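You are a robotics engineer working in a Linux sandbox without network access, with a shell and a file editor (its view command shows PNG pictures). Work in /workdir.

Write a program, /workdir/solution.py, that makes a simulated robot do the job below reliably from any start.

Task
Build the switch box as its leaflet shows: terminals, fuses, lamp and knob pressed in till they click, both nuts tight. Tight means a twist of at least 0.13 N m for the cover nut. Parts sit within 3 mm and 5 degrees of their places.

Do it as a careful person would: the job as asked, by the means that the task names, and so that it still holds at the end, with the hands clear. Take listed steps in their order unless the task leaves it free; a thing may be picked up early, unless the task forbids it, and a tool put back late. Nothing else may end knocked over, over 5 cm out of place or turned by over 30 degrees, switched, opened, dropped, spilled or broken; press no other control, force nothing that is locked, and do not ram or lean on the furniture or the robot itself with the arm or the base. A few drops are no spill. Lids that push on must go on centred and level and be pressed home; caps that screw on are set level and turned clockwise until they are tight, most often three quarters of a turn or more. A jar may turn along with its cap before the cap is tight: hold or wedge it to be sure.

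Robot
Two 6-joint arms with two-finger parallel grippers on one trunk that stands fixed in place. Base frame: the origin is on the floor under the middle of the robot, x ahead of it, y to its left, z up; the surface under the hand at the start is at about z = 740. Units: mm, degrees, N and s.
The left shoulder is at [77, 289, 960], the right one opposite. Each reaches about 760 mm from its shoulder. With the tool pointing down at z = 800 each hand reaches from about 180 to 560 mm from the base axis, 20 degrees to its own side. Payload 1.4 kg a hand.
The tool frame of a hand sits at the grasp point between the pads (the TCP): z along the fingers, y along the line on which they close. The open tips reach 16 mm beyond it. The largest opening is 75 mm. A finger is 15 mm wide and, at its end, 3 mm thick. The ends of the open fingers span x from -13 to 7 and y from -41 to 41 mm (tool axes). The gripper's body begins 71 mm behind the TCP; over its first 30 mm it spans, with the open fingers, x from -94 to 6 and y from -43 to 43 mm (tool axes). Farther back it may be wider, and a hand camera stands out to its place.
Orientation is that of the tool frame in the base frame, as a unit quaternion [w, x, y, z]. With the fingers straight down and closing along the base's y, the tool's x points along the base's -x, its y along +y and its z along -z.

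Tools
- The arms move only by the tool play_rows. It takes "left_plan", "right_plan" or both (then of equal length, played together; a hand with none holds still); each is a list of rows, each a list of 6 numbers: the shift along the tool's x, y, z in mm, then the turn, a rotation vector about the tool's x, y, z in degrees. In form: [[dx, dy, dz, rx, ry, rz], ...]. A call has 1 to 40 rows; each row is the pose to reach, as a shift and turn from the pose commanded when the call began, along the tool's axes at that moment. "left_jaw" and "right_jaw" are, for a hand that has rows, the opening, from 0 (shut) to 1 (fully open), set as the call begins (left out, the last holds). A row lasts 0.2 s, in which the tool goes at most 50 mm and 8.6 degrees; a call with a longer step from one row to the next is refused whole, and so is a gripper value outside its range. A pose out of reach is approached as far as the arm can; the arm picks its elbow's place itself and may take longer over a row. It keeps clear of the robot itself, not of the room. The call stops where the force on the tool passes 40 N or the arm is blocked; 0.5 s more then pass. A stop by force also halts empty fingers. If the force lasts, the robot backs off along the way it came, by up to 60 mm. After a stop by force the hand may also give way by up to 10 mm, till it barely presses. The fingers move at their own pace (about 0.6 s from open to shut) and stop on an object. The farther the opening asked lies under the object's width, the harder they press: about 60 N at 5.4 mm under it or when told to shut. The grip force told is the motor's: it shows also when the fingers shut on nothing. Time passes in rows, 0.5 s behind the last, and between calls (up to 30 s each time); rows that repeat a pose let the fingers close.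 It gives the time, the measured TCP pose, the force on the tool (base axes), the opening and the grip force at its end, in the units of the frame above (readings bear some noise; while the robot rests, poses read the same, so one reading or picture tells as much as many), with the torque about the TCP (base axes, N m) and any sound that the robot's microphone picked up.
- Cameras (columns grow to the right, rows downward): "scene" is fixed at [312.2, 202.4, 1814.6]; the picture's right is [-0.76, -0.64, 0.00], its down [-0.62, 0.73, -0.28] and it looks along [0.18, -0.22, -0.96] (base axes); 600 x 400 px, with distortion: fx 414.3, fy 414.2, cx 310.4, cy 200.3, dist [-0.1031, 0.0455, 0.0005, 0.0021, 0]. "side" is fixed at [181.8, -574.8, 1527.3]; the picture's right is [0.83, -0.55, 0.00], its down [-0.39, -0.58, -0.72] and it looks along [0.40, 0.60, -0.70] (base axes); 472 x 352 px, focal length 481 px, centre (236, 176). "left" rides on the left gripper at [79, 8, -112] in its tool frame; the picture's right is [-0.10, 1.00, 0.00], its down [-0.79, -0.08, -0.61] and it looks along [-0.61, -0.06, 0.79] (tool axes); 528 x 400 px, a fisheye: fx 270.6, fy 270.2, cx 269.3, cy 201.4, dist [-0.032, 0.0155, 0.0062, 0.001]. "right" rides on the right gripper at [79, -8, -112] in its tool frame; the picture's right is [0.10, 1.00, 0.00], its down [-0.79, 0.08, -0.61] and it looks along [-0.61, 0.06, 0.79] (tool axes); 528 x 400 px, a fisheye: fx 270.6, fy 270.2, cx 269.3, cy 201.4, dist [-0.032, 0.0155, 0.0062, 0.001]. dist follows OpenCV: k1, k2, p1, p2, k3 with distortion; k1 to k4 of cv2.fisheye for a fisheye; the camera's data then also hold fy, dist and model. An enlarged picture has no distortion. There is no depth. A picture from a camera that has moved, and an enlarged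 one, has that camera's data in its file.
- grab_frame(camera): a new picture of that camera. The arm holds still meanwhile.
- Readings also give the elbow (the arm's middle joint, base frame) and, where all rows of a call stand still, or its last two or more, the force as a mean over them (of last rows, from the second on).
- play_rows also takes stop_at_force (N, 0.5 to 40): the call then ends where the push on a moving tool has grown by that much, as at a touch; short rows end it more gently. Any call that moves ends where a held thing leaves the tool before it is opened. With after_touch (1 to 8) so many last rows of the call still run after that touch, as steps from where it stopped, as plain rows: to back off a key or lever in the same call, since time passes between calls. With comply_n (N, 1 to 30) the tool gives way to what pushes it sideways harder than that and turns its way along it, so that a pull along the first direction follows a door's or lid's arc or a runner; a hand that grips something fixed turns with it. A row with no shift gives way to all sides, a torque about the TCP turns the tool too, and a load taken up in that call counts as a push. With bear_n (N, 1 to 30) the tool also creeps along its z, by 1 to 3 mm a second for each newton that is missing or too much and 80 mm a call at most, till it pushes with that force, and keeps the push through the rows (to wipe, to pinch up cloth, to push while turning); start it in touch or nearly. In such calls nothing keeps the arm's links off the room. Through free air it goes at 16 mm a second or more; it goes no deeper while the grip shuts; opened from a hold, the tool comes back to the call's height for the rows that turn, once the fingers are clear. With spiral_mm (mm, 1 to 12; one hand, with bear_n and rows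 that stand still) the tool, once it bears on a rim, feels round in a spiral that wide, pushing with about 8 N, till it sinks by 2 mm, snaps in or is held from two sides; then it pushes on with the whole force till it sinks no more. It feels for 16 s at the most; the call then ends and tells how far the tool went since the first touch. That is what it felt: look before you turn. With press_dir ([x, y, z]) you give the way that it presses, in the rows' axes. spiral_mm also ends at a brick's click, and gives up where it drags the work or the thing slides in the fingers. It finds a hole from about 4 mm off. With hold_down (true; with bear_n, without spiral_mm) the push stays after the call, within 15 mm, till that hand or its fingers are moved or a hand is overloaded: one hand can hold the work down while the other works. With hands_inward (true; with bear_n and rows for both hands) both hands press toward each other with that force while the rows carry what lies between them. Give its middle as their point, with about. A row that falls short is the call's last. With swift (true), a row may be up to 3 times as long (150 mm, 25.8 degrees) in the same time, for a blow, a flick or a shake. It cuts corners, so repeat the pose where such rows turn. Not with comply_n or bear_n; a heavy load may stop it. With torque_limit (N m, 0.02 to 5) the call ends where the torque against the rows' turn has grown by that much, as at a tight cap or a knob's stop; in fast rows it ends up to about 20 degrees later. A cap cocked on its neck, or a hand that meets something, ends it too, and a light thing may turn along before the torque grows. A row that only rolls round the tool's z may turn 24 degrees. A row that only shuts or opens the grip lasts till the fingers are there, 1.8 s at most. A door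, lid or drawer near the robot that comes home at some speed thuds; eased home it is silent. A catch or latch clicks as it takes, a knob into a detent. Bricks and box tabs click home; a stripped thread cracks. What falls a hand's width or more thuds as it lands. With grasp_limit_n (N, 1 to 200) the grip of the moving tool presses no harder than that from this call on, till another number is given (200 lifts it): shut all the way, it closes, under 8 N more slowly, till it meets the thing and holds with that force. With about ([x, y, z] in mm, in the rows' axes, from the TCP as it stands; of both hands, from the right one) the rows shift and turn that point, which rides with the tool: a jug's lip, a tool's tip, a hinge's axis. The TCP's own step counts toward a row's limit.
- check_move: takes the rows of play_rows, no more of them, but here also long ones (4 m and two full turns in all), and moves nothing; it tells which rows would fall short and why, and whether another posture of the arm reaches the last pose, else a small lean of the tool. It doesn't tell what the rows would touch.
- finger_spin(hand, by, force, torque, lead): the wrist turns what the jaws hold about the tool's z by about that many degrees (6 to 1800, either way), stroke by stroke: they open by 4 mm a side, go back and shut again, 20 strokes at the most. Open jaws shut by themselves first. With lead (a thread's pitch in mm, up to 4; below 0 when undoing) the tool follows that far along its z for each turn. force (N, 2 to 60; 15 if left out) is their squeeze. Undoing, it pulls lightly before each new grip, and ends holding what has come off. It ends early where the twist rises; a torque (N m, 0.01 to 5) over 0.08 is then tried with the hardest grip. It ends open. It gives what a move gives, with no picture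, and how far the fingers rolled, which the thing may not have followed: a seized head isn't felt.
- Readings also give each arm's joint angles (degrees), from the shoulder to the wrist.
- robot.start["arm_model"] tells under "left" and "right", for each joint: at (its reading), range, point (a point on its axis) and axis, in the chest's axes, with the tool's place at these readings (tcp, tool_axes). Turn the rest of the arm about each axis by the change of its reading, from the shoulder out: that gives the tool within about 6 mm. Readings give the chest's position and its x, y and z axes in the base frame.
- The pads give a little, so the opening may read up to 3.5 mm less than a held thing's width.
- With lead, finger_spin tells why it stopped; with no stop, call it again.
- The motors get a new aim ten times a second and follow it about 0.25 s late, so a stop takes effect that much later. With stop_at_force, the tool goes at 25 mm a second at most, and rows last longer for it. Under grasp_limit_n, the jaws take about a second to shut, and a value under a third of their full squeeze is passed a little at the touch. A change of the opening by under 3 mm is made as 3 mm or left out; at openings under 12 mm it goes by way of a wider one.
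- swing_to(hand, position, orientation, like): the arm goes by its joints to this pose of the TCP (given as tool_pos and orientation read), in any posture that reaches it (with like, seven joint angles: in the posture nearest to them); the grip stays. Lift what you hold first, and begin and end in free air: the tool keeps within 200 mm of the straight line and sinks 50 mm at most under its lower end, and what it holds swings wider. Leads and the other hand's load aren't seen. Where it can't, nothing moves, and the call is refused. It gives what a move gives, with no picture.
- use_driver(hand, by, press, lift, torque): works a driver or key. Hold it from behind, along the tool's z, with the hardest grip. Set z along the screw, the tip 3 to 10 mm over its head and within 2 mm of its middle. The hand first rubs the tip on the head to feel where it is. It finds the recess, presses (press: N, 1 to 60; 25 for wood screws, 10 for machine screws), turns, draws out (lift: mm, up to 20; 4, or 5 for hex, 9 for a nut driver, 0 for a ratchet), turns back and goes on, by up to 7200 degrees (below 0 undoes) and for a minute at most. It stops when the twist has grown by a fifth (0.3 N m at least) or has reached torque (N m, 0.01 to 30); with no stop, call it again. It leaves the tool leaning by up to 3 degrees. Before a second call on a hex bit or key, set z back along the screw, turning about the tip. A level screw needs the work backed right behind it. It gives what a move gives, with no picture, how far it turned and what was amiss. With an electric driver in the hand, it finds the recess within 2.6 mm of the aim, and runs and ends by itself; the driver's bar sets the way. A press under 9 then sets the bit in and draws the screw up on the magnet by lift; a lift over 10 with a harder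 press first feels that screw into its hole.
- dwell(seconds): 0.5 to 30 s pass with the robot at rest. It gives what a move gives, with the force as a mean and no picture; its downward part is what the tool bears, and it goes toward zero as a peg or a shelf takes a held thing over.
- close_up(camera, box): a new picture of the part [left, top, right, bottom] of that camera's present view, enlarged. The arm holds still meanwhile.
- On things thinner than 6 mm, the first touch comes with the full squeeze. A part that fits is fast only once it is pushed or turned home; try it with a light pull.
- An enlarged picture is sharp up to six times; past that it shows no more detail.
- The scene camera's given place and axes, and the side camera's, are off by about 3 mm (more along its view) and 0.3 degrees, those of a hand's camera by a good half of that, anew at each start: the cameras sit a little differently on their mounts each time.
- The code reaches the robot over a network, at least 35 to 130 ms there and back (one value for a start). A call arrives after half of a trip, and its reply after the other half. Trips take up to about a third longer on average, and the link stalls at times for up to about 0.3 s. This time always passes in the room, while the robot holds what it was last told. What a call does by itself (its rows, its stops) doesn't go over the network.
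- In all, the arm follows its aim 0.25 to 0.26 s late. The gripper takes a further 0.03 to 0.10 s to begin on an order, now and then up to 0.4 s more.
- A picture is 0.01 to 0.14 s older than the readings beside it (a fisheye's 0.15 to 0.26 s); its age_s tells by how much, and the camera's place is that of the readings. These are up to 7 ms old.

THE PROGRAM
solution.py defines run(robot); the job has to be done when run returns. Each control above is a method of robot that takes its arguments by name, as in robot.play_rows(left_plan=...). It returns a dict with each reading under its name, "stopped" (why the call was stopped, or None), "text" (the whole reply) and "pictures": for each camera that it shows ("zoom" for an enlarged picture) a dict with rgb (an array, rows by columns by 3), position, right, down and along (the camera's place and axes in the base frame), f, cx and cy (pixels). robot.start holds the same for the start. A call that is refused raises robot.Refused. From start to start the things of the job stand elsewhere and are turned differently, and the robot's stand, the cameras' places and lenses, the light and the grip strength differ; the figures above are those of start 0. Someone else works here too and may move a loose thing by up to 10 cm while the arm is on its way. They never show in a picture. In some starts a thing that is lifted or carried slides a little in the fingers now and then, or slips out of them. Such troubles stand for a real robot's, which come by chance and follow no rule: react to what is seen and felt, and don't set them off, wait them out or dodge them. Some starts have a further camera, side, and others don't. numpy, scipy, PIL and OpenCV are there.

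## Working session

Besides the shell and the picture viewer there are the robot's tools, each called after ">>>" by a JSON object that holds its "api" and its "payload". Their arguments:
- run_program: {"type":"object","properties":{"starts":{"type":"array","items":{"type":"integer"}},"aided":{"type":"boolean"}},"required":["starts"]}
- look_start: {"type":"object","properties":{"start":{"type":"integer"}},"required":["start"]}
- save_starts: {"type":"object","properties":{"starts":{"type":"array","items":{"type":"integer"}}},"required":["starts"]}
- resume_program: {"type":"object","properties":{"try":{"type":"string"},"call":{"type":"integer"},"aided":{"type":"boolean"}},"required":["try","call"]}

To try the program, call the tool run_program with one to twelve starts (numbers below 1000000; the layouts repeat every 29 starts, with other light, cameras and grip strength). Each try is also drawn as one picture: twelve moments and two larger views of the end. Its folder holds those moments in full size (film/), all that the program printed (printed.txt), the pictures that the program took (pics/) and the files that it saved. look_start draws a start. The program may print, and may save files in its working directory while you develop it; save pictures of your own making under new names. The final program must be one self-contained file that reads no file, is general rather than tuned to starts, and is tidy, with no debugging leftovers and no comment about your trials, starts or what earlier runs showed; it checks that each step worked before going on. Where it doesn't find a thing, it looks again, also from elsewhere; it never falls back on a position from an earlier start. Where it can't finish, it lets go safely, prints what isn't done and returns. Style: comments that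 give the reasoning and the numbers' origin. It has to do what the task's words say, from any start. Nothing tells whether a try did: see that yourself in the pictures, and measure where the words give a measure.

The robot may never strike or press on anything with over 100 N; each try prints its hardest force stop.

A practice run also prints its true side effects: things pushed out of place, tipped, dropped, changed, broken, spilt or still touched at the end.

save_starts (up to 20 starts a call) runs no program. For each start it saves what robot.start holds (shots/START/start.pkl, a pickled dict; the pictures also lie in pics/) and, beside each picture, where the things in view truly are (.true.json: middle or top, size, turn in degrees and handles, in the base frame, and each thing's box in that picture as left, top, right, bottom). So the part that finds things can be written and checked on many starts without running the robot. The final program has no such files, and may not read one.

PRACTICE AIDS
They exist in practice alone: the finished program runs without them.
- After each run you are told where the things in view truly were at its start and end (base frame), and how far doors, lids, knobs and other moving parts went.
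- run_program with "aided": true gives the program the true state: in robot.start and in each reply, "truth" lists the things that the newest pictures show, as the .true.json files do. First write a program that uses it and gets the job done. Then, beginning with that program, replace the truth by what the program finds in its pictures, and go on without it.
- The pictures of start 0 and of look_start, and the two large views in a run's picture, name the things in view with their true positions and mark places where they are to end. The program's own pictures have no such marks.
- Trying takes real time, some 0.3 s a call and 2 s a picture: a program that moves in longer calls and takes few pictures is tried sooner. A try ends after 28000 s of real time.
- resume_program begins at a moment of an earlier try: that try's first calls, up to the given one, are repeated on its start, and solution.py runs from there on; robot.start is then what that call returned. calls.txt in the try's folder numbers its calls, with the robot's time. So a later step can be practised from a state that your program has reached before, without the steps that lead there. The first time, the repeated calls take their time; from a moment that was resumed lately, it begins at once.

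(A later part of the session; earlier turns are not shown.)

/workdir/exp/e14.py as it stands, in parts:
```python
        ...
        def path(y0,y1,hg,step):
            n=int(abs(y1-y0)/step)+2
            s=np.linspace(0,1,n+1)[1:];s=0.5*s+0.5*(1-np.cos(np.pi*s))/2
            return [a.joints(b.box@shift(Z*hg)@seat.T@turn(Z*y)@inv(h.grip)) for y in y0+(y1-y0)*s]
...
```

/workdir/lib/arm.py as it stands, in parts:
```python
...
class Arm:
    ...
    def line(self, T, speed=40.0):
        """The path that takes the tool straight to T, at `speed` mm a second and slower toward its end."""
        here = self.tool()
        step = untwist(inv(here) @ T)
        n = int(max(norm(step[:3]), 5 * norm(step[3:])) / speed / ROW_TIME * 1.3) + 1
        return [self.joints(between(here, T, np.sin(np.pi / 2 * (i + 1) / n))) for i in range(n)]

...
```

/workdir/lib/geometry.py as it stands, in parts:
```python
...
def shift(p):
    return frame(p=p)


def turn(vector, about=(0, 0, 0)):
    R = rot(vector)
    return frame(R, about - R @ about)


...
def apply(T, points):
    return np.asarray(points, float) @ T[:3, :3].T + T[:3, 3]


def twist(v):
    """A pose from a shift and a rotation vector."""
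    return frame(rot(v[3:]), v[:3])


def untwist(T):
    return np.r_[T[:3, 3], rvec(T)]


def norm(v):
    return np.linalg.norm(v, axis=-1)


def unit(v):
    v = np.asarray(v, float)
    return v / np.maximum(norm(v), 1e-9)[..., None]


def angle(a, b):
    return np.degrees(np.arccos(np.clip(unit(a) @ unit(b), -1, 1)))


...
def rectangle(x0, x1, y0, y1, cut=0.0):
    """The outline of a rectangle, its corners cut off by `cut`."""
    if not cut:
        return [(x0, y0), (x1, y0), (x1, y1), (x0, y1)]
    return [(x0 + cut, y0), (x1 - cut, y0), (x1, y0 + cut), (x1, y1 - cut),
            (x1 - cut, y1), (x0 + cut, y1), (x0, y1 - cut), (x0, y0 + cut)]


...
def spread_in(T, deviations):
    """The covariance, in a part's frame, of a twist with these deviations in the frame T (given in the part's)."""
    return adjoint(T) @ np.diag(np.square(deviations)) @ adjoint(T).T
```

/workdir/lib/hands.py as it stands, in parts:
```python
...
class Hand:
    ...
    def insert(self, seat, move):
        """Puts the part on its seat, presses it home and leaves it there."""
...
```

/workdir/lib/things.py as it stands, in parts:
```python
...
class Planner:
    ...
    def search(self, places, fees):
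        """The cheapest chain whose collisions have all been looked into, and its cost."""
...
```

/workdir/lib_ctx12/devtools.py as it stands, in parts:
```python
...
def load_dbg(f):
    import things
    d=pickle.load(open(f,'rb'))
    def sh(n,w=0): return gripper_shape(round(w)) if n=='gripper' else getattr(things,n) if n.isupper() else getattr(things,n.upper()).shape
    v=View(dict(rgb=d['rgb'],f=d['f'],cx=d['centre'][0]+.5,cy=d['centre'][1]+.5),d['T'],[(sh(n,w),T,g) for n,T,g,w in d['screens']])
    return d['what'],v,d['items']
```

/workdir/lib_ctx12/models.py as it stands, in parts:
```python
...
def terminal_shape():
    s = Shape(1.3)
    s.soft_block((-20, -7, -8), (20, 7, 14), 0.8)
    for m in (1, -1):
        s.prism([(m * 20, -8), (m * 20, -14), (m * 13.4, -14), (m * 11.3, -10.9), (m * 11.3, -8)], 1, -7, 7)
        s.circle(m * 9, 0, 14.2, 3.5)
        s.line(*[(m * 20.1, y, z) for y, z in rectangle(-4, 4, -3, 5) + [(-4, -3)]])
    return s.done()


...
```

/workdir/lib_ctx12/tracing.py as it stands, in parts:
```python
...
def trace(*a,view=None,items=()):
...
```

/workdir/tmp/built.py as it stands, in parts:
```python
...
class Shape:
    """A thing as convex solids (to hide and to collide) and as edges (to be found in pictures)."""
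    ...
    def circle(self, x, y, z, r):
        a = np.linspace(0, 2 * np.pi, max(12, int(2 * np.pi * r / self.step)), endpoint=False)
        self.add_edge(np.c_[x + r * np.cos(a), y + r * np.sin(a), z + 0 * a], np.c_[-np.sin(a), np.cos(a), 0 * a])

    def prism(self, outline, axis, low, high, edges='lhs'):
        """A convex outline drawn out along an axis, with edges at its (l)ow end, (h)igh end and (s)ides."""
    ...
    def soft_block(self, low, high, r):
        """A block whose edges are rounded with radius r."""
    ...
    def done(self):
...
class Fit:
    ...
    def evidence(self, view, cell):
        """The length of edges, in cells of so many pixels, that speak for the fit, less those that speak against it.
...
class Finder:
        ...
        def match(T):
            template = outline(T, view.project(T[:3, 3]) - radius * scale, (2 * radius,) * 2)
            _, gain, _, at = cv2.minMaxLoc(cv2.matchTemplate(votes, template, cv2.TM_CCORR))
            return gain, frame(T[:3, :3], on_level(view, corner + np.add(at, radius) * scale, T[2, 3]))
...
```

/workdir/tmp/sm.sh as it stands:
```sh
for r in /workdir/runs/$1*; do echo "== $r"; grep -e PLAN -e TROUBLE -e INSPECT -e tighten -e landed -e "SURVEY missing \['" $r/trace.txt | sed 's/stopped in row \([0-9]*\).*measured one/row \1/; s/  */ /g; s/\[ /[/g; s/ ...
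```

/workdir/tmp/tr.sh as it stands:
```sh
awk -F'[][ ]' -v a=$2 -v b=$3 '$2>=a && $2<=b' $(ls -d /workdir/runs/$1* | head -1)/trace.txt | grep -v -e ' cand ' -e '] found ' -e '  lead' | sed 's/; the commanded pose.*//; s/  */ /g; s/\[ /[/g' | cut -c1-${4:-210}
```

View /workdir/tmp/m.png

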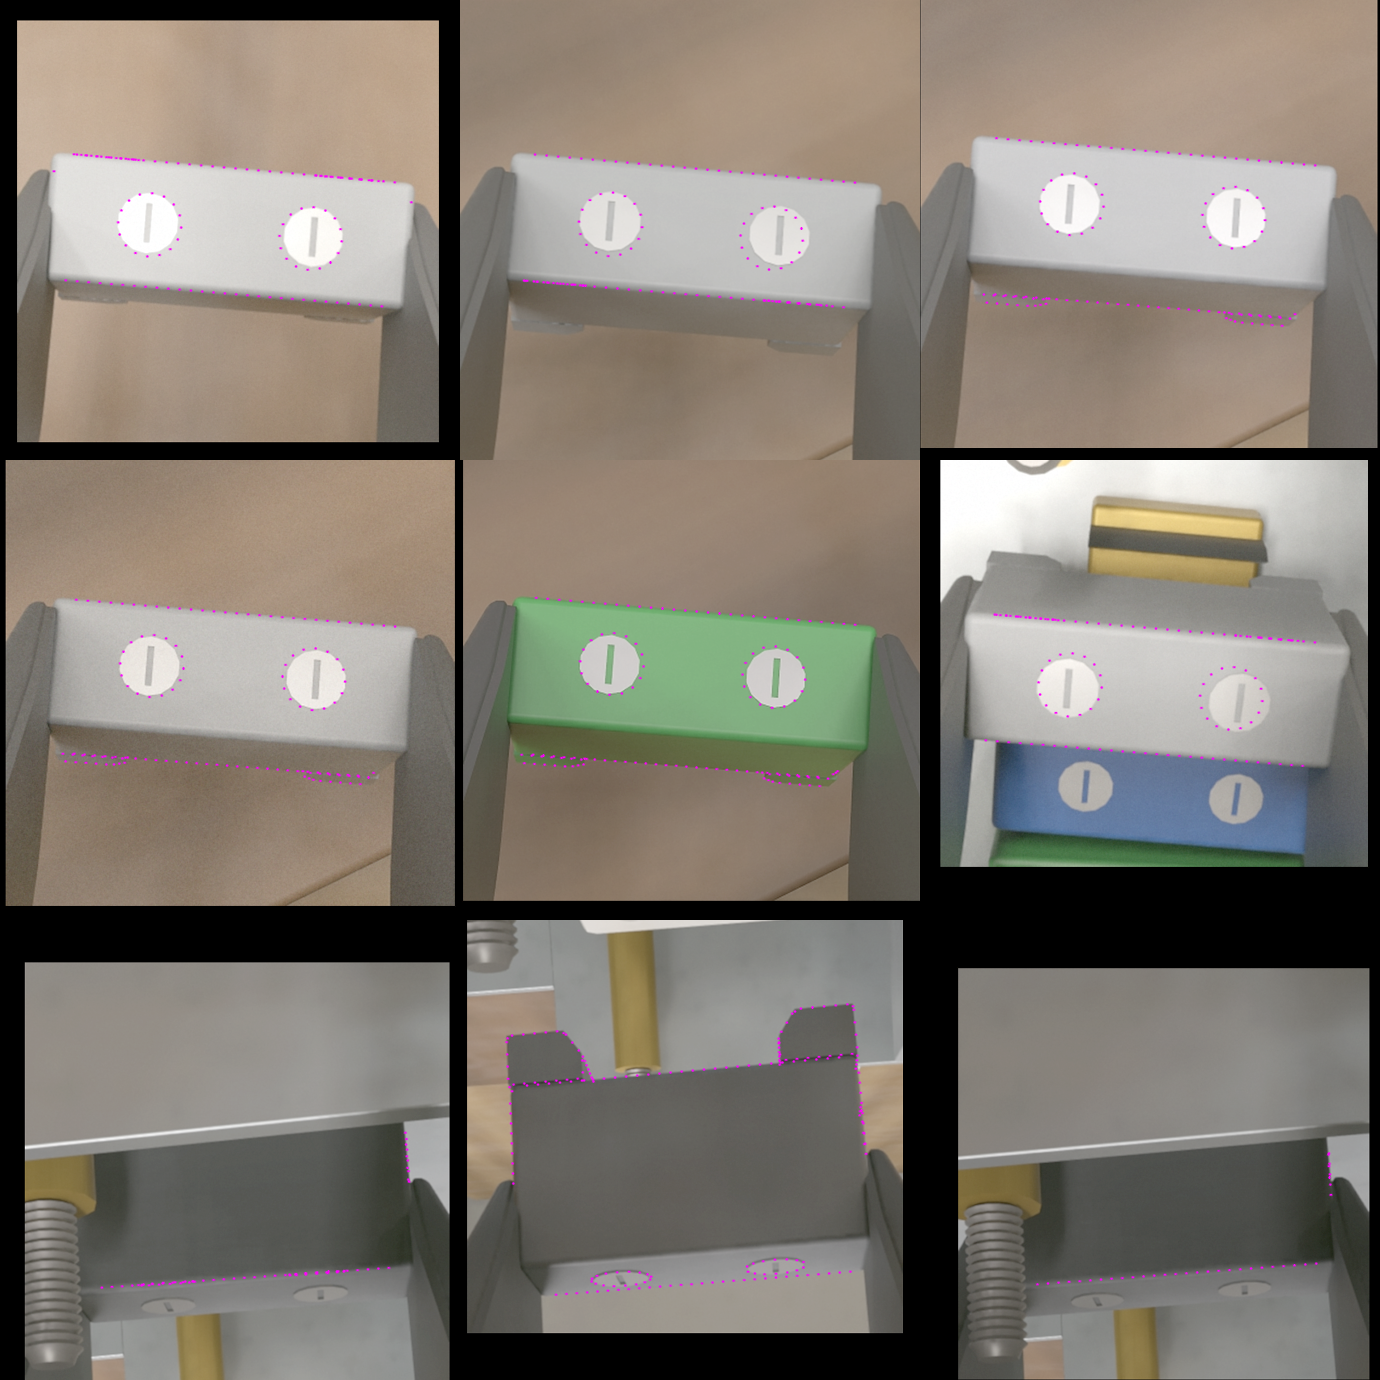

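```bash
cd /workdir && sed -n 1,125p lib/shapes.py
```

```text
from geometry import *

# ----------------------------------------------------------------------------------------------------
# Shapes
# ----------------------------------------------------------------------------------------------------


class Shape:
    """A thing as convex solids (to hide and to collide) and as edges (to be found in pictures)."""

    def __init__(self, step):
        self.step = step
        self.hulls, self.rods, self.soft, self.rounding, self.tones = [], [], [], {}, {}
        self.points, self.tangents = np.zeros((0, 3)), np.zeros((0, 3))

    def paint(self, tone):
        """Gives the solid that was added last a colour of its own."""
        self.tones[len(self.hulls) - 1] = tone

    def add_edge(self, points, tangents):
        self.points = np.vstack([self.points, points])
        self.tangents = np.vstack([self.tangents, tangents])

    def line(self, *corners):
        for a, b in zip(np.array(corners[:-1], float), np.array(corners[1:], float)):
            n = max(1, round(norm(b - a) / self.step - 0.13))
            self.add_edge(a + np.outer((np.arange(n) + 0.5) / n, b - a), np.tile(unit(b - a), (n, 1)))

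    def circle(self, x, y, z, r):
        a = np.linspace(0, 2 * np.pi, max(12, int(2 * np.pi * r / self.step)), endpoint=False)
        self.add_edge(np.c_[x + r * np.cos(a), y + r * np.sin(a), z + 0 * a], np.c_[-np.sin(a), np.cos(a), 0 * a])

    def prism(self, outline, axis, low, high, edges='lhs'):
        """A convex outline drawn out along an axis, with edges at its (l)ow end, (h)igh end and (s)ides."""
        ends = [np.insert(np.array(outline, float), axis, v, axis=1) for v in (low, high)]
        self.hulls.append(np.vstack(ends))
        for key, ring in zip('lh', ends):
            if key in edges:
                self.line(*ring, ring[0])
        if 's' in edges:
            for a, b in zip(*ends):
                self.line(a, b)

    def block(self, x0, x1, y0, y1, z0, z1, edges='lhs', cut=0.0):
        self.prism(rectangle(x0, x1, y0, y1, cut), 2, z0, z1, edges)

    def soft_block(self, low, high, r):
        """A block whose edges are rounded with radius r."""
        self.block(*np.c_[low, high].ravel(), '')
        self.rounding[len(self.hulls) - 1] = 0.35 * r
        middle, half, axes = np.add(low, high) / 2, np.subtract(high, low) / 2 - r, np.eye(3)
        for k, a, b in itertools.product(range(3), (-1, 1), (-1, 1)):
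            a, b = a * axes[k - 1], b * axes[k - 2]
            for t in np.linspace(-half[k], half[k], round(2 * half[k] / self.step - 0.13) + 2)[1:-1]:
                self.soft.append([middle + (a + b) * half + t * axes[k], axes[k], a * r, b * r])

    def rod(self, x, y, r, z0, z1, edges='lhs', ribs=0.0):
        """A rod along z. Ribs stand out by so much, and make its outline wider."""
        a = np.arange(12) * np.pi / 6
        self.prism(np.c_[x + r * np.cos(a), y + r * np.sin(a)], 2, z0, z1, '')
        for key, z in zip('lh', (z0, z1)):
            if key in edges:
                self.circle(x, y, z, r)
        if 's' in edges:
            self.rods.append((x, y, r + ribs, z0, z1))

    def dome(self, r, z0, z1, rounding):
        """A rod round the z axis whose upper edge is rounded."""
        self.rods.append((0, 0, r, z0, z1 - rounding))
        outs = np.array([rot(Z * a) @ X for a in np.arange(0, 360, 360 / int(2 * np.pi * r / self.step))])
        self.soft += [[out * (r - rounding) + Z * (z1 - rounding), np.cross(Z, out), out * rounding, Z * rounding]
                      for out in outs]
        rings = ((r, z0), (r, z1 - rounding), (r - 0.3 * rounding, z1 - 0.3 * rounding), (r - rounding, z1))
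        self.hulls.append(np.array([rot(Z * a) @ (x, 0, z) for x, z in rings for a in range(0, 360, 30)]))

    def done(self):
        faces = [np.unique(ConvexHull(h).equations.round(5), axis=0) for h in self.hulls]
        most = max(len(f) for f in faces)
        self.planes = np.array([np.vstack([f] + [f[:1]] * (most - len(f))) for f in faces], np.float32)
        self.rounding = np.array([[self.rounding.get(i, 0)] for i in range(len(faces))], np.float32)
        self.corners = np.vstack(self.hulls)
        self.low, self.high = self.corners.min(axis=0), self.corners.max(axis=0)
        self.soft = np.reshape(self.soft, (-1, 4, 3))
        return self

    def edges(self, eye, shading):
        """Points and tangents of all edges, with the outlines of round parts as seen from `eye`."""
        points, tangents = [self.points], [self.tangents]
        if len(self.soft):
            # A rounded edge shows where the view grazes it; a tight one also by its shading, between two faces.
            core, along, a, b = self.soft.transpose(1, 0, 2)
            facing = [((eye - core - n) * n).sum(axis=1) > 0 for n in (a, b)]
            graze = unit(np.cross(along, eye - core))
            graze *= np.sign((graze * (a + b)).sum(axis=1, keepdims=True))
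            out = np.where((facing[0] != facing[1])[:, None], graze, unit(a + b) * (shading & (norm(a) < 2))[:, None])
            points.append(core + out * norm(a)[:, None])
            tangents.append(along)
        for x, y, r, z0, z1 in self.rods:
            n = max(2, round((z1 - z0) / self.step - 0.13))
            z = z0 + (np.arange(n) + 0.5) / n * (z1 - z0)
            toward = np.arctan2(eye[1] - y, eye[0] - x)
            aside = np.arccos(r / max(np.hypot(eye[0] - x, eye[1] - y), r))
            for a in (toward - aside, toward + aside):
                points.append(np.c_[x + r * np.cos(a) + 0 * z, y + r * np.sin(a) + 0 * z, z])
                tangents.append(np.tile(Z, (n, 1)))
        return np.vstack(points), np.vstack(tangents)

    def hides(self, points, eye, grow=-0.12):
        """Which points the solids, grown by `grow`, hide from `eye`."""
        normal, offset = self.planes[..., :3], self.planes[..., 3] + self.rounding - np.float32(grow)
        start = (normal @ eye.astype(np.float32) + offset)[..., None]
        rate = normal @ (points - eye).astype(np.float32).T
        t = -start / np.where(np.abs(rate) < 1e-6, np.float32(1e-6), rate)
        enter = np.where(rate <= -1e-6, t, 0).max(axis=1)
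        leave = np.where(rate > -1e-6, t, 1).min(axis=1)
        return (enter < np.minimum(leave, 1)).any(axis=0)

    def distance(self, points):
        """Each point's distance from the nearest solid (below 0 inside; too small off corners)."""
        heights = self.planes[..., :3] @ np.asarray(points, np.float32).T + self.planes[..., 3:]
        return heights.max(axis=1).min(axis=0)

    def top(self, points):
        """The height of the highest solid over or under each point (-inf beside them all)."""
        sides = self.planes[..., :2] @ np.asarray(points, np.float32)[:, :2].T + self.planes[..., 3:]
```

```bash
cd /workdir && cat > tmp/gdata.py <<'EOF'
import sys,re;sys.path.insert(0,'/workdir/lib')
from devtools import *
import things
PADS=11*Z
def grips(pats=('037*','04*')):
    out=[]
    for run in sorted(sum((glob.glob('/workdir/runs/'+p) for p in pats),[])):
        try: L=open(run+'/trace.txt').read().splitlines()
        except: continue
        first=False
        for l in L:
            if ' shut ' in l: first=True
            m=re.match(r'\[(\d+) \d+s\] grip (.*?) ([\d.]+) (\d+) ([\d.]+) ([\d.]+) \[(.*)\] +#(\d+)',l)
            if m:
                out.append(dict(run=run[14:],id=int(m[8]),name=m[2],count=int(m[4]),found=float(m[5]),change=np.array(m[7].split(),float),first=first));first=False
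    return out
def load(g):
    f=f"/workdir/runs/{g['run']}/dbg/{g['id']:03d}.pkl";w,v,items=load_dbg(f);nm,T=items[0];tool=v.screens[0][1]
    grip=inv(shift(PADS)@twist(g['change'])@shift(-PADS))@inv(tool)@T
    return v,getattr(things,nm.upper()),tool,grip,T
EOF
cat > tmp/g2.py <<'EOF'
from gdata import *
G=[g for g in grips() if 'terminal' in g['name'] and g['first'] and g['count']>50]
D=[(g,*load(g)) for g in G]
def tshape(x,z,r):
    s = Shape(1.3)
    s.soft_block((-20, -7, -8), (20, 7, 14), 0.8)
    for m in (1, -1):
        s.prism([(m * 20, -8), (m * 20, -14), (m * 13.4, -14), (m * 11.3, -10.9), (m * 11.3, -8)], 1, -7, 7)
        s.circle(m * x, 0, z, r)
        s.line(*[(m * 20.1, y, z) for y, z in rectangle(-4, 4, -3, 5) + [(-4, -3)]])
    return s.done()
top=[d for d in D if angle(apply(inv(d[3]@d[4]),d[1].T[:3,3]),Z)<60]
print(len(D),len(top))
for p in [(9,14.2,3.5),(9,14.2,3.3),(9,14.2,3.2),(9,14.5,3.3),(9,14.5,3.2),(9,14.8,3.2),(9.15,14.5,3.25)]:
    sh=tshape(*p);R=[]
    for g,v,kind,tool,grip,T in top:
        spread=spread_in(inv(grip)@shift(PADS),(3,.5,3,1,1.5,1));P=tool@grip
        f=max((Fit([v],sh,s,spread,prior=P) for s in [P]+search(v,sh,P,30,count=2)),key=lambda f:f.found-.005*f.strain)
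        R.append((angle(apply(inv(P),v.T[:3,3]),Z),f.found,unit(P[:3,3]-v.T[:3,3])@(f.T-P)[:3,3]))
    R=np.array(R);print(p,[ (round(R[m,1].mean(),3),round(R[m,2].mean(),2),round(R[m,2].std(),2),int(m.sum())) for m in (R[:,0]<18,(R[:,0]>=18)&(R[:,0]<40),R[:,0]>=40)])
EOF
cd tmp && time python3 g2.py | sed 's/np.float64//g'
```

```text
120 50
(9, 14.2, 3.5) [((0.62), (2.62), (1.64), 17), ((0.769), (-0.64), (0.65), 12), ((0.741), (-0.1), (0.73), 21)]
(9, 14.2, 3.3) [((0.714), (1.26), (0.85), 17), ((0.849), (-0.33), (0.69), 12), ((0.772), (-0.17), (0.7), 21)]
(9, 14.2, 3.2) [((0.752), (0.73), (0.79), 17), ((0.874), (-0.53), (0.68), 12), ((0.77), (-0.21), (0.7), 21)]
(9, 14.5, 3.3) [((0.716), (1.32), (0.82), 17), ((0.865), (-0.44), (0.7), 12), ((0.738), (-0.15), (0.71), 21)]
(9, 14.5, 3.2) [((0.783), (0.63), (0.72), 17), ((0.918), (-0.67), (0.69), 12), ((0.761), (-0.19), (0.71), 21)]
(9, 14.8, 3.2) [((0.784), (0.55), (0.66), 17), ((0.865), (-0.79), (0.7), 12), ((0.71), (-0.16), (0.69), 21)]
(9.15, 14.5, 3.25) [((0.766), (2.02), (0.83), 17), ((0.862), (-0.31), (0.71), 12), ((0.739), (-0.1), (0.74), 21)]
real	0m22.012s
user	0m20.702s
sys	0m1.318s
```

```bash
cd /workdir/tmp && sed -i 's/^for p in \[.*\]:$/for p in [(9,14.4,3.1),(9,14.4,3.15),(9,14.4,3.2),(9,14.4,3.0),(8.95,14.4,3.15),(9,14.3,3.15),(9,14.5,3.15)]:/' g2.py && python3 g2.py | sed 's/np.float64//g'
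```

```text
120 50
(9, 14.4, 3.1) [((0.735), (0.3), (0.7), 17), ((0.876), (-0.76), (0.68), 12), ((0.765), (-0.22), (0.7), 21)]
(9, 14.4, 3.15) [((0.758), (0.43), (0.72), 17), ((0.895), (-0.71), (0.68), 12), ((0.77), (-0.21), (0.7), 21)]
(9, 14.4, 3.2) [((0.775), (0.66), (0.74), 17), ((0.914), (-0.62), (0.68), 12), ((0.774), (-0.19), (0.71), 21)]
(9, 14.4, 3.0) [((0.658), (-0.29), (0.61), 17), ((0.804), (-0.87), (0.67), 12), ((0.738), (-0.19), (0.69), 21)]
(8.95, 14.4, 3.15) [((0.747), (0.15), (0.68), 17), ((0.888), (-0.78), (0.68), 12), ((0.765), (-0.24), (0.7), 21)]
(9, 14.3, 3.15) [((0.748), (0.49), (0.75), 17), ((0.881), (-0.66), (0.67), 12), ((0.77), (-0.21), (0.71), 21)]
(9, 14.5, 3.15) [((0.768), (0.39), (0.69), 17), ((0.902), (-0.76), (0.68), 12), ((0.761), (-0.21), (0.7), 21)]
```

```bash
cd /workdir && sed -i 's/s.circle(m \* 9, 0, 14.2, 3.5)/s.circle(m * 9, 0, 14.4, 3.2)/' lib/models.py && cat > tmp/g3.py <<'EOF'
from gdata import *
rng=np.random.default_rng(1)
G=[g for g in grips() if g['count']>0]
part=int(sys.argv[1])
flag=[g for g in G if abs(g['change'][4])>5]
rest=[g for g in G if abs(g['change'][4])<=5]
rest=[rest[i] for i in rng.permutation(len(rest))[:150]]
out=[]
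for g in (flag+rest)[part::2]:
    v,kind,tool,grip,T=load(g);sh=kind.shape
    def run(grip):
        scale=v.f/norm((v.T-tool@grip)[:3,3]);res=[]
        for swings,doubt,reach in (((0,),1.5,30),(range(-30,31,10),6,90)):
            spread=spread_in(inv(grip)@shift(PADS),(3,.5,3,1,doubt,1))
            fits=[Fit([v],sh,s,spread,prior=P) for P in [tool@turn(Y*s,PADS)@grip for s in swings] for s in [P]+search(v,sh,P,reach,count=2)]
            res.append([(f.found,f.count,f.strain,f.evidence(v,1.6*scale),f.T) for f in fits])
        return res
    d=dict(g=g,T=T,prior=tool@grip,plain=run(grip))
    if abs(g['change'][4])<=5:
        c=np.array([rng.normal()*2.5,0,rng.normal()*2.5,0,rng.choice([-1,1])*rng.uniform(4,25),0]);d['c']=c
        d['pert']=run(shift(PADS)@twist(c)@shift(-PADS)@inv(tool)@T)
    out.append(d)
pickle.dump(out,open(f'g3_{part}.pkl','wb'))
EOF
cd tmp && (OMP_NUM_THREADS=1 python3 g3.py 0 & OMP_NUM_THREADS=1 python3 g3.py 1; wait) && ls -la g3_*
```

```text
-rw-r--r-- 1 agent agent 799520 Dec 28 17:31 g3_0.pkl
-rw-r--r-- 1 agent agent 799046 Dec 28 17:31 g3_1.pkl
```

```bash
cd /workdir/tmp && cat > g4.py <<'EOF'
from gdata import *
D=pickle.load(open('g3_0.pkl','rb'))+pickle.load(open('g3_1.pkl','rb'))
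def old(res):
    a,b=(max(r,key=lambda f:f[0]-.005*f[2]) for r in res)
    return b if a[0]<.65 and b[0]>max(.55,a[0]+.12) else a
def new(gate,k,m,w):
    def f(res):
        a,b=(max(r,key=lambda f:f[3]-w*f[2]) for r in res)
        return b if a[0]<gate and b[3]>k*a[3]+m else a
    return f
def err(T,U,name):
    e=untwist(inv(U)@T)
    if any(s in name for s in('nut','knob','lamp')): e[5]=0
    return norm(e[:3]),norm(e[3:])
for nm,f in [('old',old)]+[(str(p),new(*p)) for p in [(.65,1,4,.15),(.65,1,8,.15),(.65,1.1,4,.15),(.65,1.2,4,.15),(.65,1.2,2,.15),(.75,1.2,2,.15),(1,1.2,2,.15),(1,1.15,3,.15),(1,1.1,3,.15),(1,1.1,3,.3),(1,1.1,3,.05),(1,1.3,2,.15)]]:
    fp=[(d['g']['run'][:3]+d['g']['run'][9:],d['g']['id']) for d in D if err(f(d['plain'])[4],d['prior'],d['g']['name'])[1]>5]
    E=np.array([err(f(d['pert'])[4],d['T'],d['g']['name']) for d in D if 'pert' in d])
    print(nm,'swung:',len(fp),' '.join(f'{a}:{b}' for a,b in fp),'| pert missed >3deg',(E[:,1]>3).sum(),'>6',(E[:,1]>6).sum(),'>2mm',(E[:,0]>2).sum(),'of',len(E))
f=new(1,1.15,3,.15)
import collections
print(collections.Counter(d['g']['name'].split()[-1] for d in D if 'pert' in d))
print([(d['g']['name'].split()[-1],round(d['c'][4]),round(err(f(d['pert'])[4],d['T'],d['g']['name'])[1])) for d in D if 'pert' in d and err(f(d['pert'])[4],d['T'],d['g']['name'])[1]>3])
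EOF
python3 g4.py
```

```text
old swung: 4 03750:34 043128:43 03762:149 043119:78 | pert missed >3deg 46 >6 31 >2mm 31 of 150
(0.65, 1, 4, 0.15) swung: 4 03750:34 043128:43 03762:149 043119:78 | pert missed >3deg 36 >6 23 >2mm 21 of 150
(0.65, 1, 8, 0.15) swung: 3 03750:34 043128:43 043119:78 | pert missed >3deg 42 >6 28 >2mm 24 of 150
(0.65, 1.1, 4, 0.15) swung: 4 03750:34 043128:43 03762:149 043119:78 | pert missed >3deg 38 >6 23 >2mm 22 of 150
(0.65, 1.2, 4, 0.15) swung: 3 03750:34 043128:43 043119:78 | pert missed >3deg 40 >6 25 >2mm 23 of 150
(0.65, 1.2, 2, 0.15) swung: 4 03750:34 043128:43 03762:149 043119:78 | pert missed >3deg 38 >6 24 >2mm 21 of 150
(0.75, 1.2, 2, 0.15) swung: 4 03750:34 043128:43 03762:149 043119:78 | pert missed >3deg 31 >6 19 >2mm 18 of 150
(1, 1.2, 2, 0.15) swung: 5 03750:34 043128:43 03762:149 043119:78 043118:36 | pert missed >3deg 30 >6 18 >2mm 17 of 150
(1, 1.15, 3, 0.15) swung: 5 03750:34 043128:43 03762:149 043119:78 043118:36 | pert missed >3deg 30 >6 18 >2mm 17 of 150
(1, 1.1, 3, 0.15) swung: 5 03750:34 043128:43 03762:149 043119:78 043118:36 | pert missed >3deg 29 >6 16 >2mm 18 of 150
(1, 1.1, 3, 0.3) swung: 5 03750:34 043128:43 03762:149 043119:78 043118:36 | pert missed >3deg 29 >6 16 >2mm 18 of 150
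(1, 1.1, 3, 0.05) swung: 5 03750:34 043128:43 03762:149 043119:78 043118:36 | pert missed >3deg 29 >6 16 >2mm 18 of 150
(1, 1.3, 2, 0.15) swung: 4 03750:34 043128:43 03762:149 043119:78 | pert missed >3deg 31 >6 19 >2mm 18 of 150
Counter({'terminal': 59, 'grommet': 26, 'carrier': 25, 'nut': 19, 'lamp': 9, 'knob': 8, 'panel': 4})
[('terminal', -6, 7), ('lamp', 9, 3), ('carrier', 7, 6), ('grommet', -6, 5), ('lamp', -11, 3), ('carrier', -13, 6), ('terminal', -8, 3), ('carrier', 8, 8), ('knob', -15, 14), ('carrier', -24, 24), ('carrier', -6, 5), ('knob', -16, 7), ('terminal', 12, 10), ('carrier', 7, 7), ('carrier', 15, 16), ('carrier', 9, 8), ('terminal', 7, 6), ('carrier', 24, 7), ('terminal', -24, 6), ('terminal', -10, 24), ('lamp', -20, 5), ('terminal', -6, 3), ('carrier', -11, 11), ('lamp', -9, 8), ('terminal', -17, 17), ('carrier', 6, 6), ('carrier', 12, 11), ('grommet', -16, 4), ('lamp', -14, 4), ('lamp', 12, 4)]
```

```bash
cd /workdir && cat > tmp/clk2.py <<'EOF'
import glob,re,collections
R=collections.defaultdict(list)
for run in sorted(glob.glob('/workdir/runs/04[1-9]*')+glob.glob('/workdir/runs/0[5-9]*')):
    name=None;got=False;last=None
    for l in open(run+'/trace.txt'):
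        m=re.search(r'\] PLAN (\w+ \w+) [\d.]+ ',l)
        if m: name=m[1].split()[-1];got=False
        m=re.search(r'\] press (\d+) (.*)',l)
        if m and 'snap' in l and not got:
            got=True;R[name].append(m[1]+('B' if 'BLOCK' in l else ''))
        elif m and m[1]=='35' and not got: R[name].append('NONE:'+run[14:])
for k,v in R.items(): print(k,dict(collections.Counter(v)))
EOF
python3 tmp/clk2.py; bash tmp/tr.sh 043_start128 486 500 220
```

```text
[486 1325s] play r 4 [32.97 38.54 97.39 0.29 0.29 3.3 ] [-0.09 2.15 0.4 1.16 0.34 0.04] [-2.5 -2.8 3.6] 20.00 
[486 1325s] press 2 [0.71 0.65 -12.98 0.24 -0.04 0.19] [-2.5 -2.8 3.6] [] 
[487 1328s] play r 2 [32.81 38.48 97.33 0.23 0.4 3.3 ] [0.1 -0.13 -0.11 -0. -0.12 0. ] [0.4 0. -0.4] 20.00 
[488 1330s] play r 5 [32.52 38.15 97.32 0.33 1.01 3.3 ] [-0.2 -1.55 -0.1 -0.1 0.34 0. ] [0.4 0.3 -3.1] 20.00 
[488 1330s] backed off 16.00 [0.4 0.3 -3.1] [] 
[489 1331s] learn right 4 163 0.95 0.34 [0.43 -0.12 -0.03 0. -0.06 0.11] #110
[489 1331s] box [-2.86 0.87 -0. -0. 0. 0.97] 
[490 1332s] grip cover nut 20.00 98 0.69 0.09 [-0.04 -0.01 -0.03 0.04 0.44 -0.03] #111
[490 1332s] settle 0 [2.5 3.62 0.66 0.26 -0.65 0.07] 
[491 1334s] play r 3 [32.63 38.22 97.28 0.28 1.01 3.3 ] [-0.16 -0.26 -0.12 -1.2 1.02 0.7 ] [-0.3 1. -0.3] 20.00 
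[491 1334s] settle 1 [1.92 3.58 0.7 0.24 -0.62 0.08] 
[492 1336s] play r 3 [32.71 38.22 97.28 0.28 1.1 3.4 ] [-0.13 -0.19 -0.16 -1.15 0.98 0.62] [-0.7 -0.5 -0.2] 20.00 
[492 1336s] settle 2 [2.03 3.4 0.7 0.22 -0.64 0.05] 
[493 1338s] play r 3 [32.71 38.18 97.31 0.31 1.5 3.8 ] [-0.04 -0.15 -0.2 -1.18 0.63 0.31] [0.9 1. 0.2] 20.00 
[493 1338s] settle 3 [3.31 2.17 0.69 0.2 -0.67 -0.13] 
[494 1339s] play r 3 [32.68 38.21 97.31 0.11 1.39 3.8 ] [-0.02 -0.22 -0.17 -1.02 0.1 -0. ] [0.8 0.7 0.4] 20.00 
[494 1339s] settle 4 [2.35 1.66 0.57 0.13 -0.53 -0.12] 
[495 1341s] play r 3 [32.66 38.2 97.32 0.11 1.39 3.8 ] [-0.03 -0.19 -0.17 -1.03 -0. -0. ] [0. 0.6 0. ] 20.00 
[495 1341s] settle 5 [2.4 1.63 0.58 0.13 -0.53 -0.12] 
[496 1343s] play r 3 [32.62 38.2 97.31 0.11 1.41 3.8 ] [-0.01 -0.19 -0.16 -1.03 -0.03 0. ] [0.6 0.4 -0.2] 20.00 
[496 1343s] settle 6 [2.43 1.49 0.55 0.13 -0.53 -0.13] 
[497 1344s] play r 3 [32.65 38.19 97.3 0.1 1.41 3.8 ] [-0.08 -0.19 -0.16 -1.02 -0.02 0. ] [1.4 0.1 -0.2] 20.00 
[497 1344s] settle 7 [2.34 1.5 0.52 0.12 -0.52 -0.13] 
[498 1348s] play r 11 [32.59 32.73 93.12 10.21 1.4 3.8 ] [-0.02 -1.42 -1.6 0.56 -0. -0. ] [-1.7 -1.2 -1.5] 20.00 
[499 1350s] play r 5 [32.83 33.9 94.94 7.13 0.81 3.7 ] [0.16 1.21 0.07 -0.66 -0.57 -0.51] [1.6 -0.7 1.1] 20.00 
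[500 1351s] grip cover nut 20.00 99 0.79 0.02 [0.08 0.03 -0.13 -0.02 0.19 -0. ] #112Traceback (most recent call last):
  File "/workdir/tmp/clk2.py", line 5, in <module>
    for l in open(run+'/trace.txt'):
             ~~~~^^^^^^^^^^^^^^^^^^
FileNotFoundError: [Errno 2] No such file or directory: '/workdir/runs/042_start50/trace.txt'
```

```bash
cd /workdir && sed -n '/^# .*arm/,$p' lib/geometry.py | sed -n '1,140p' | grep -n -A14 -e "def joint_room" -e "^LIMITS\|^RANGE" | head -60; python3 - <<'EOF'
import pickle
s=pickle.load(open('/workdir/shots/0/start.pkl','rb'))
for j in s['arm_model']['left']['joints'] if 'joints' in s['arm_model']['left'] else [s['arm_model']['left']]: print(j)
EOF
sed -i "s/    name=None;got=False;last=None/    name=None;got=False;last=None\n    if not glob.glob(run+'\/trace.txt'): continue/" tmp/clk2.py; python3 tmp/clk2.py
```

```text
61:def joint_room(q):
62-    """How far the nearest joint is from its limit. Near straight, the elbow's degrees are worth less."""
63-    return np.minimum((q - JOINT_LOW) * [1, 1, 0.3, 1, 1, 1], JOINT_HIGH - q).min(axis=-1)
64-
65-
66-def trunk_room(T):
67-    """How far the camera and the wrist keep from the trunk, in about the degrees that it takes them to get there.
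68-
69-    The robot holds the camera at an x of 200 and the wrist at 185; the readings may be 10 mm off."""
70-    camera, wrist = (T[..., 0, :] @ np.r_[point, 1] for point in (CAMERA, -TCP))
71-    return np.minimum(camera - 210, wrist - 195) / 4
72-
73-
74-def pointing(p, yaw=0.0, lean=0.0):
75-    """A tool pose: fingers down, then leaning away from the robot and turned about the vertical."""
{'at': [31.8, 16.6, 0.01, 86.75, 76.38, 89.6, 31.26], 'range': [[-148.0, 173.0], [-88.0, 118.0], [0.0, 0.0], [2.0, 175.0], [-88.0, 88.0], [2.0, 178.0], [-118.0, 118.0]], 'point': [[60.0, 300.0, -40.9], [77.0, 289.4, 0.0], [77.0, 289.4, 0.0], [141.1, 249.7, 253.0], [355.5, 116.8, 254.8], [389.3, 95.8, 181.0], [355.8, 116.3, 145.5]], 'axis': [[0.0, 0.0, -1.0], [0.527, 0.8499, 0.0], [0.0, 0.0, 0.0], [0.527, 0.8499, 0.0], [0.527, 0.8499, 0.0], [0.8499, -0.5269, 0.0048], [-0.0004, 0.0084, 1.0]], 'slides': [False, False, False, False, False, False, False], 'tcp': [311.8, 115.6, 14.5], 'tool_axes': [[-1.0, 0.0094, -0.0005], [0.0094, 0.9999, -0.0084], [0.0004, -0.0084, -1.0]]}
terminal {'25': 9, '20': 9, '14': 9, '30': 3, 'NONE:043_start118': 1, '30B': 1, '8': 1}
carrier {'14': 15, '20': 5}
knob {'25': 6, '30B': 1, '25B': 1, '20': 2}
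lamp {'14': 2, '20': 5, '25': 1, '25B': 1}
```

```bash
cd /workdir && for r in runs/043*; do echo -n "$r: "; for k in 0 1 2 3 4 5 6 7; do echo -n "$(grep -c " settle $k " $r/trace.txt) "; done; echo; done; grep -h -B1 " settle 7" runs/043*/trace.txt | sed 's/  */ /g; s/\[ /[/g' | cut -c1-170 | head -50
```

```text
runs/043_start116: 76 41 19 6 1 1 0 0 
runs/043_start118: 31 15 11 10 8 6 5 4 
runs/043_start119: 56 29 15 9 6 5 2 1 
runs/043_start121: 62 24 7 2 1 0 0 0 
runs/043_start122: 71 41 20 7 4 3 2 2 
runs/043_start124: 77 38 19 6 1 0 0 0 
runs/043_start127: 62 33 15 7 2 2 1 0 
runs/043_start128: 100 63 35 20 13 9 9 7 
runs/043_start130: 67 27 9 5 4 2 2 1 
[206 621s] play r 3 [22.2 69.91 40.91 66.11 11.2 -110.3 ] [-0.02 -0.23 -0.05 0.02 -0.9 -0.53] [-1.7 0.3 -0.4] 38.90 
[206 621s] settle 7 [1.17 -1.77 -0.03 -0.22 -0.12 0.2 ] 
--
[232 698s] play r 3 [22.12 70.33 40.21 66.49 11.6 -110.4 ] [-0.02 -0.19 -0.12 0.03 -0.74 -0.79] [-0.2 0.3 -0.6] 38.90 
[232 698s] settle 7 [1.32 -0.77 0.01 -0.59 -0.24 0.2 ] 
--
[246 744s] play r 3 [22.31 70.71 39.39 66.98 11.2 -109.4 ] [-0.05 -0.29 0.08 -0.07 -1.23 0.59] [1.1 1.2 -0.7] 38.90 
[246 744s] settle 7 [1.28 -3.76 0.3 -0.29 0.02 -0.48] 
--
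[273 829s] play r 3 [22.19 70.98 38.69 67.5 11.1 -109.2 ] [-0.07 -0.13 -0.29 0.09 -1.45 -0.66] [-1.7 0. -0.8] 38.90 
[273 829s] settle 7 [2.43 -4.73 0.09 -0.22 0.09 -0.88] 
--
[202 629s] play r 3 [15.28 55.61 73.49 28.59 53.49 66.7 ] [-0. -0.12 -0.17 -0.06 1.15 0.62] [0.4 0.4 -0.3] 40.90 
[202 629s] settle 7 [-0.92 1.98 0.07 0.09 0.41 -0.12] 
--
[496 1638s] play l 3 [-29.61 38.41 90.41 14.8 0.9 -0.4 ] [0.06 -0.27 -0.09 -0.8 -0.01 -0.63] [-0.7 1.1 -1.1] 20.40 
[496 1638s] settle 7 [1.39 -0.56 -0.42 0.17 -0.13 0.11] 
--
[509 1663s] play l 3 [-29.47 38.79 90.41 14.51 1.01 -0.3 ] [0.06 -0.27 -0.08 -1.05 -0.01 0.37] [-0.3 -0.6 -0.3] 20.40 
[509 1663s] settle 7 [2.37 -1.66 0.79 -0.02 -0.19 0.13] 
--
[413 1163s] play l 3 [-44.97 59. 59.59 23.99 33.5 37. ] [0.01 -1.06 -0.72 -1.29 1.7 0.69] [-0.6 0.6 -2.4] 59.60 
[413 1163s] settle 7 [1.52 0.44 0.63 0.39 0.33 0.77] 
--
[455 1253s] play l 3 [-45.45 59.5 57.99 26.29 33.59 37.1 ] [0.03 -1.04 -0.72 -1.24 1.8 -0.04] [0. 0.8 -2.8] 59.60 
[455 1253s] settle 7 [0.84 1.93 0.41 -0.68 -0.97 0.08] 
--
[497 1344s] play r 3 [32.65 38.19 97.3 0.1 1.41 3.8 ] [-0.08 -0.19 -0.16 -1.02 -0.02 0. ] [1.4 0.1 -0.2] 20.00 
[497 1344s] settle 7 [2.34 1.5 0.52 0.12 -0.52 -0.13] 
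--
[519 1388s] play r 3 [32.86 37.63 98.77 -1.53 0.92 3.6 ] [-0.04 -0.19 -0.18 -1.19 -0.04 -0.48] [0.7 -0.1 -0.3] 20.00 
[519 1388s] settle 7 [2.92 2.23 0.31 0.02 -0.13 -0.06] 
--
[619 1587s] play l 3 [-32.74 43.02 86.5 12.59 0.02 3.4 ] [0.1 -0.23 -0.1 -1.18 0.03 0.44] [-0.4 0.6 -0.3] 20.00 
[619 1587s] settle 7 [2.31 -1.73 0.94 -0.1 -0.2 0.12] 
--
[633 1613s] play l 3 [-32.69 42.41 87.21 12.51 0.1 4. ] [0. -0.23 -0.11 -1.07 0.03 0.5 ] [1.1 -0.4 0.4] 20.00 
[633 1613s] settle 7 [1.56 -1.33 0.18 0.06 -0.22 -0.05] 
--
[656 1665s] play l 3 [-32.59 43.12 86.18 12.28 0. 3.9 ] [0.06 -0.25 -0.11 -1.02 -0.06 0.05] [-0.9 -0.3 -0.6] 20.00 
[656 1665s] settle 7 [1.05 -1.53 0.21 0.4 0.11 -0. ] 
--
[224 697s] play l 3 [-27.76 38.6 105.5 -6.6 20.51 21.7 ] [0.02 -0.14 -0.2 -0.94 0.02 0.59] [-1.2 0.1 -0.6] 17.10 
[224 697s] settle 7 [1.95 -1.44 0.7 0.07 -0.4 0.02] 
```

```bash
cd /workdir && cat > tmp/as.py <<'EOF'
import glob,re,collections,numpy as np,sys
R=collections.defaultdict(list)
for run in sorted(sum((glob.glob('/workdir/runs/'+p+'*') for p in sys.argv[1:]),[])):
    if not glob.glob(run+'/trace.txt'): continue
    seq=[];name=None
    for l in open(run+'/trace.txt'):
        m=re.search(r'\] PLAN (\w+ \w+) [\d.]+ ',l)
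        if m: name=m[1].split()[-1];seq=[]
        m=re.search(r'\] landed \[(.*?)\] \[(.*?)\]',l)
        if m: seq.append((np.array(m[1].split(),float),np.array(m[2].split(),float)))
        if ('INSPECT' in l or 'TROUBLE' in l) and seq:
            a=seq[-1][0]
            R[name].append('1' if len(seq)==1 else f"{len(seq)}{'T' if 'TROUBLE' in l else ''}({run[14:17]}{run[23:]}:{a[0]:.1f},{a[1]:.1f})");seq=[]
for k,v in R.items(): print(k,'first:',v.count('1'),*[x for x in v if x!='1'])
EOF
python3 tmp/as.py 037 04; bash tmp/sm.sh 043_start124 170 | sed -n '/grommet/,$p' | head -24;  bash tmp/sm.sh 043_start127 170 | sed -n '/cover nut/,$p' | head -24
```

```text
terminal first: 51 6T(043118:0.0,1.8)
carrier first: 27 2(03755:1.5,-0.1) 3(03762:1.5,0.1) 2(043116:-0.1,1.5)
grommet first: 21 2(03755:-0.6,-0.0) 2(03762:-0.6,-0.0) 3(04162:-0.6,-0.0) 3(04167:-0.6,-0.0) 3(043119:-0.6,-0.0) 3(043119:-0.6,-0.0) 3(043122:-0.6,-0.0) 3(043124:-0.6,-0.0) 8T(043124:-1.8,-0.0) 3(043127:-0.6,-0.0)
panel first: 14 6(043128:-3.0,0.2)
nut first: 18 3(03730:1.3,0.8) 2(03745:-1.4,0.5) 3(03745:1.3,-0.8) 3(03753:1.3,-0.8) 4(04162:0.0,-0.0) 2(043116:1.4,-0.6) 2(043119:1.2,-0.8) 2(043119:1.4,0.6) 2(043121:1.3,-0.8) 3(043122:0.0,-0.0) 6T(043128:-3.6,-2.7) 4(043128:2.4,-1.8) 2(043130:1.3,-0.8)
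knob first: 13 3(04167:-1.5,-0.1) 3(043116:-0.7,-1.3)
lamp first: 14
286 PLAN cable grommet 2.42 ['l w28 d4.0 CD40>CD40 (0.2,0.0)@-129,-71,13', 'l w13 d10.0 CD15>CD15 (0.0,0.0)'] 
317 landed [0. 0. 0.] [-0.04 0.01 -21.36 0.92 -0.32 1.59]
325 landed [0.6 0. 0. ] [-0.28 0.22 -20.95 0. 0.2 -1.09]
332 landed [-0.6 -0. -0. ] [1.23 -0.57 -17.42 -0.4 -0.62 0.27]
339 INSPECT cable grommet [-0.12 0.05 -0.71 -0.27 0.12 -0.29] 0.86 
339 PLAN cable grommet 1.13 ['l w13 d10.0 CD35>CD35 (0.0,0.1)'] 
341 TROUBLE cable grommet the cable grommet is not where it was 
358 PLAN cable grommet 1.57 ['l w13 d7.0 CD50>CD50 (0.0,0.5)'] 
374 landed [0. 0. 0.] [-0.09 -0.12 -21.76 0.13 -0.06 0.08]
382 landed [0.6 0. 0. ] [-0.69 -0. -21.58 0.32 0.31 -0.17]
391 landed [-0.6 -0. -0. ] [0.2 0.87 -24.96 0.44 -0.14 -0.52]
400 landed [0. 0. 0.] [0.34 0. -21.37 -0.29 -0.22 -0.25]
409 landed [1.2 0. 0. ] [-0.99 -0.03 -21.39 0.12 0.38 -0.75]
417 landed [-1.2 -0. -0. ] [0.77 -0.04 -21.71 -0.28 -0.2 -0.12]
425 landed [1.8 0. 0. ] [-1.6 -0.21 -21.33 -0.33 0.63 -0.22]
434 landed [-1.8 -0. -0. ] [1.51 0.06 -21.49 -0.21 -0.46 0.54]
437 TROUBLE cable grommet the cable grommet does not go in 
461 PLAN cable grommet 1.73 ['l w13 d10.0 CD35>CD35 (0.0,0.1)'] 
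479 landed [0. 0. 0.] [0.62 -0.53 -16.61 -0.16 0.15 -0.35]
486 INSPECT cable grommet [-0.08 -0.08 -0.69 -0.31 -0. -0.4 ] 0.81 
486 PLAN cover panel 1.09 ['l w60 d10.0 CD30>CD30 (0.0,0.1)'] 
503 landed [0. -0. -0.] [1.17 -0.11 -12.8 -0.71 0.12 -0.08]
510 INSPECT cover panel [-0.47 -0.28 -0.3 -0.14 0.19 -0.53] 0.96 
510 PLAN cover nut 1.12 ['l w21 d4.0 CD15>CD15 (0.0,0.0)'] 
359 PLAN cover nut 1.09 ['l w21 d4.0 CD5>CD5 (0.0,0.0)'] 
373 landed [0. -0. -0.] [1.5 -0.65 -6.92 -0.46 -0.69 -0.07]
377 PLAN turning l w21 d4.0 CD5>CD5 (0.0,0.0) 
380 INSPECT cover nut [0.16 0.19 6.15 -0.02 -0. 0. ] 0.56 
444 tighten stop row 26 [0.13 -0.15 -0.15] [-1. -0.2 2.9] 56.20 [-0.14 -2.42 1.29 0.39 0.03 99.11] [] 
450 tighten stop row 4 [0.01 -0.2 -0.25] [0.4 -0.3 3.1] 56.40 [0.53 -0.63 1.09 0.37 -0.24 10.29] [] 
458 INSPECT cover nut [0.22 0.16 0.25 -0.17 0.08 -0. ] 0.56 
458 PLAN cover nut 1.34 ['l w21 d4.0 CD20>CD20 (0.0,0.3)'] 
474 landed [0. -0. -0.] [0.33 -0.19 -9.2 0.11 -0.28 0.74]
479 PLAN turning l w21 d1.5 CD30>CD30 (0.0,0.2) 
482 INSPECT cover nut [0.06 -0.12 6.17 -0.02 0.08 0. ] 0.55 
524 tighten free [-0.06 0.11 0.07] [-1.6 1.4 12.9] 56.20 [1.06 -3.1 5.08 0.43 -1.32 139.39] [] 
533 tighten stop row 35 [0.09 -0.13 -0.16] [3.1 -0.2 2.4] 55.80 [0.83 -0.03 2.77 0.19 -0.18 136.87] [] 
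542 tighten free [0.04 0.05 0.03] [-0.6 -2.7 9.5] 40.50 [20.45 2.71 17.72 4.72 -2.74 139.47] [] 
544 TROUBLE cover nut the fingers miss the nut 
570 PLAN turning l w21 d1.5 CD45>CD45 (0.1,0.4) 
574 INSPECT cover nut [0.2 -0.1 0.23 0.15 0.02 -0. ] 0.65 
581 tighten stop row 5 [-0.04 -0.04 -0.11] [-1.4 2.4 0.3] 56.00 [1.32 0.91 0.96 -0.18 0.19 14.36] [] 
588 INSPECT cover nut [0.18 -0.06 0.12 -0.06 -0.02 -0. ] 0.64 
588 PLAN fluted knob 1.09 ['l w27 d4.0 BD5>BD5 (0.0,0.0)'] 
605 landed [0. 0. -0.] [0.78 -0.41 -6.85 -0.22 -0.67 -0.74]
615 INSPECT fluted knob [0.22 0.19 0.43 -0.02 -0.01 0.02] 0.71 
615 PLAN pilot lamp 1.30 ['r w18 d1.5 CD35>CD35 (0.0,0.1)'] 
632 landed [0. 0. -0.] [0.29 -0.23 -9.85 -0.27 -0.2 0.76]
```

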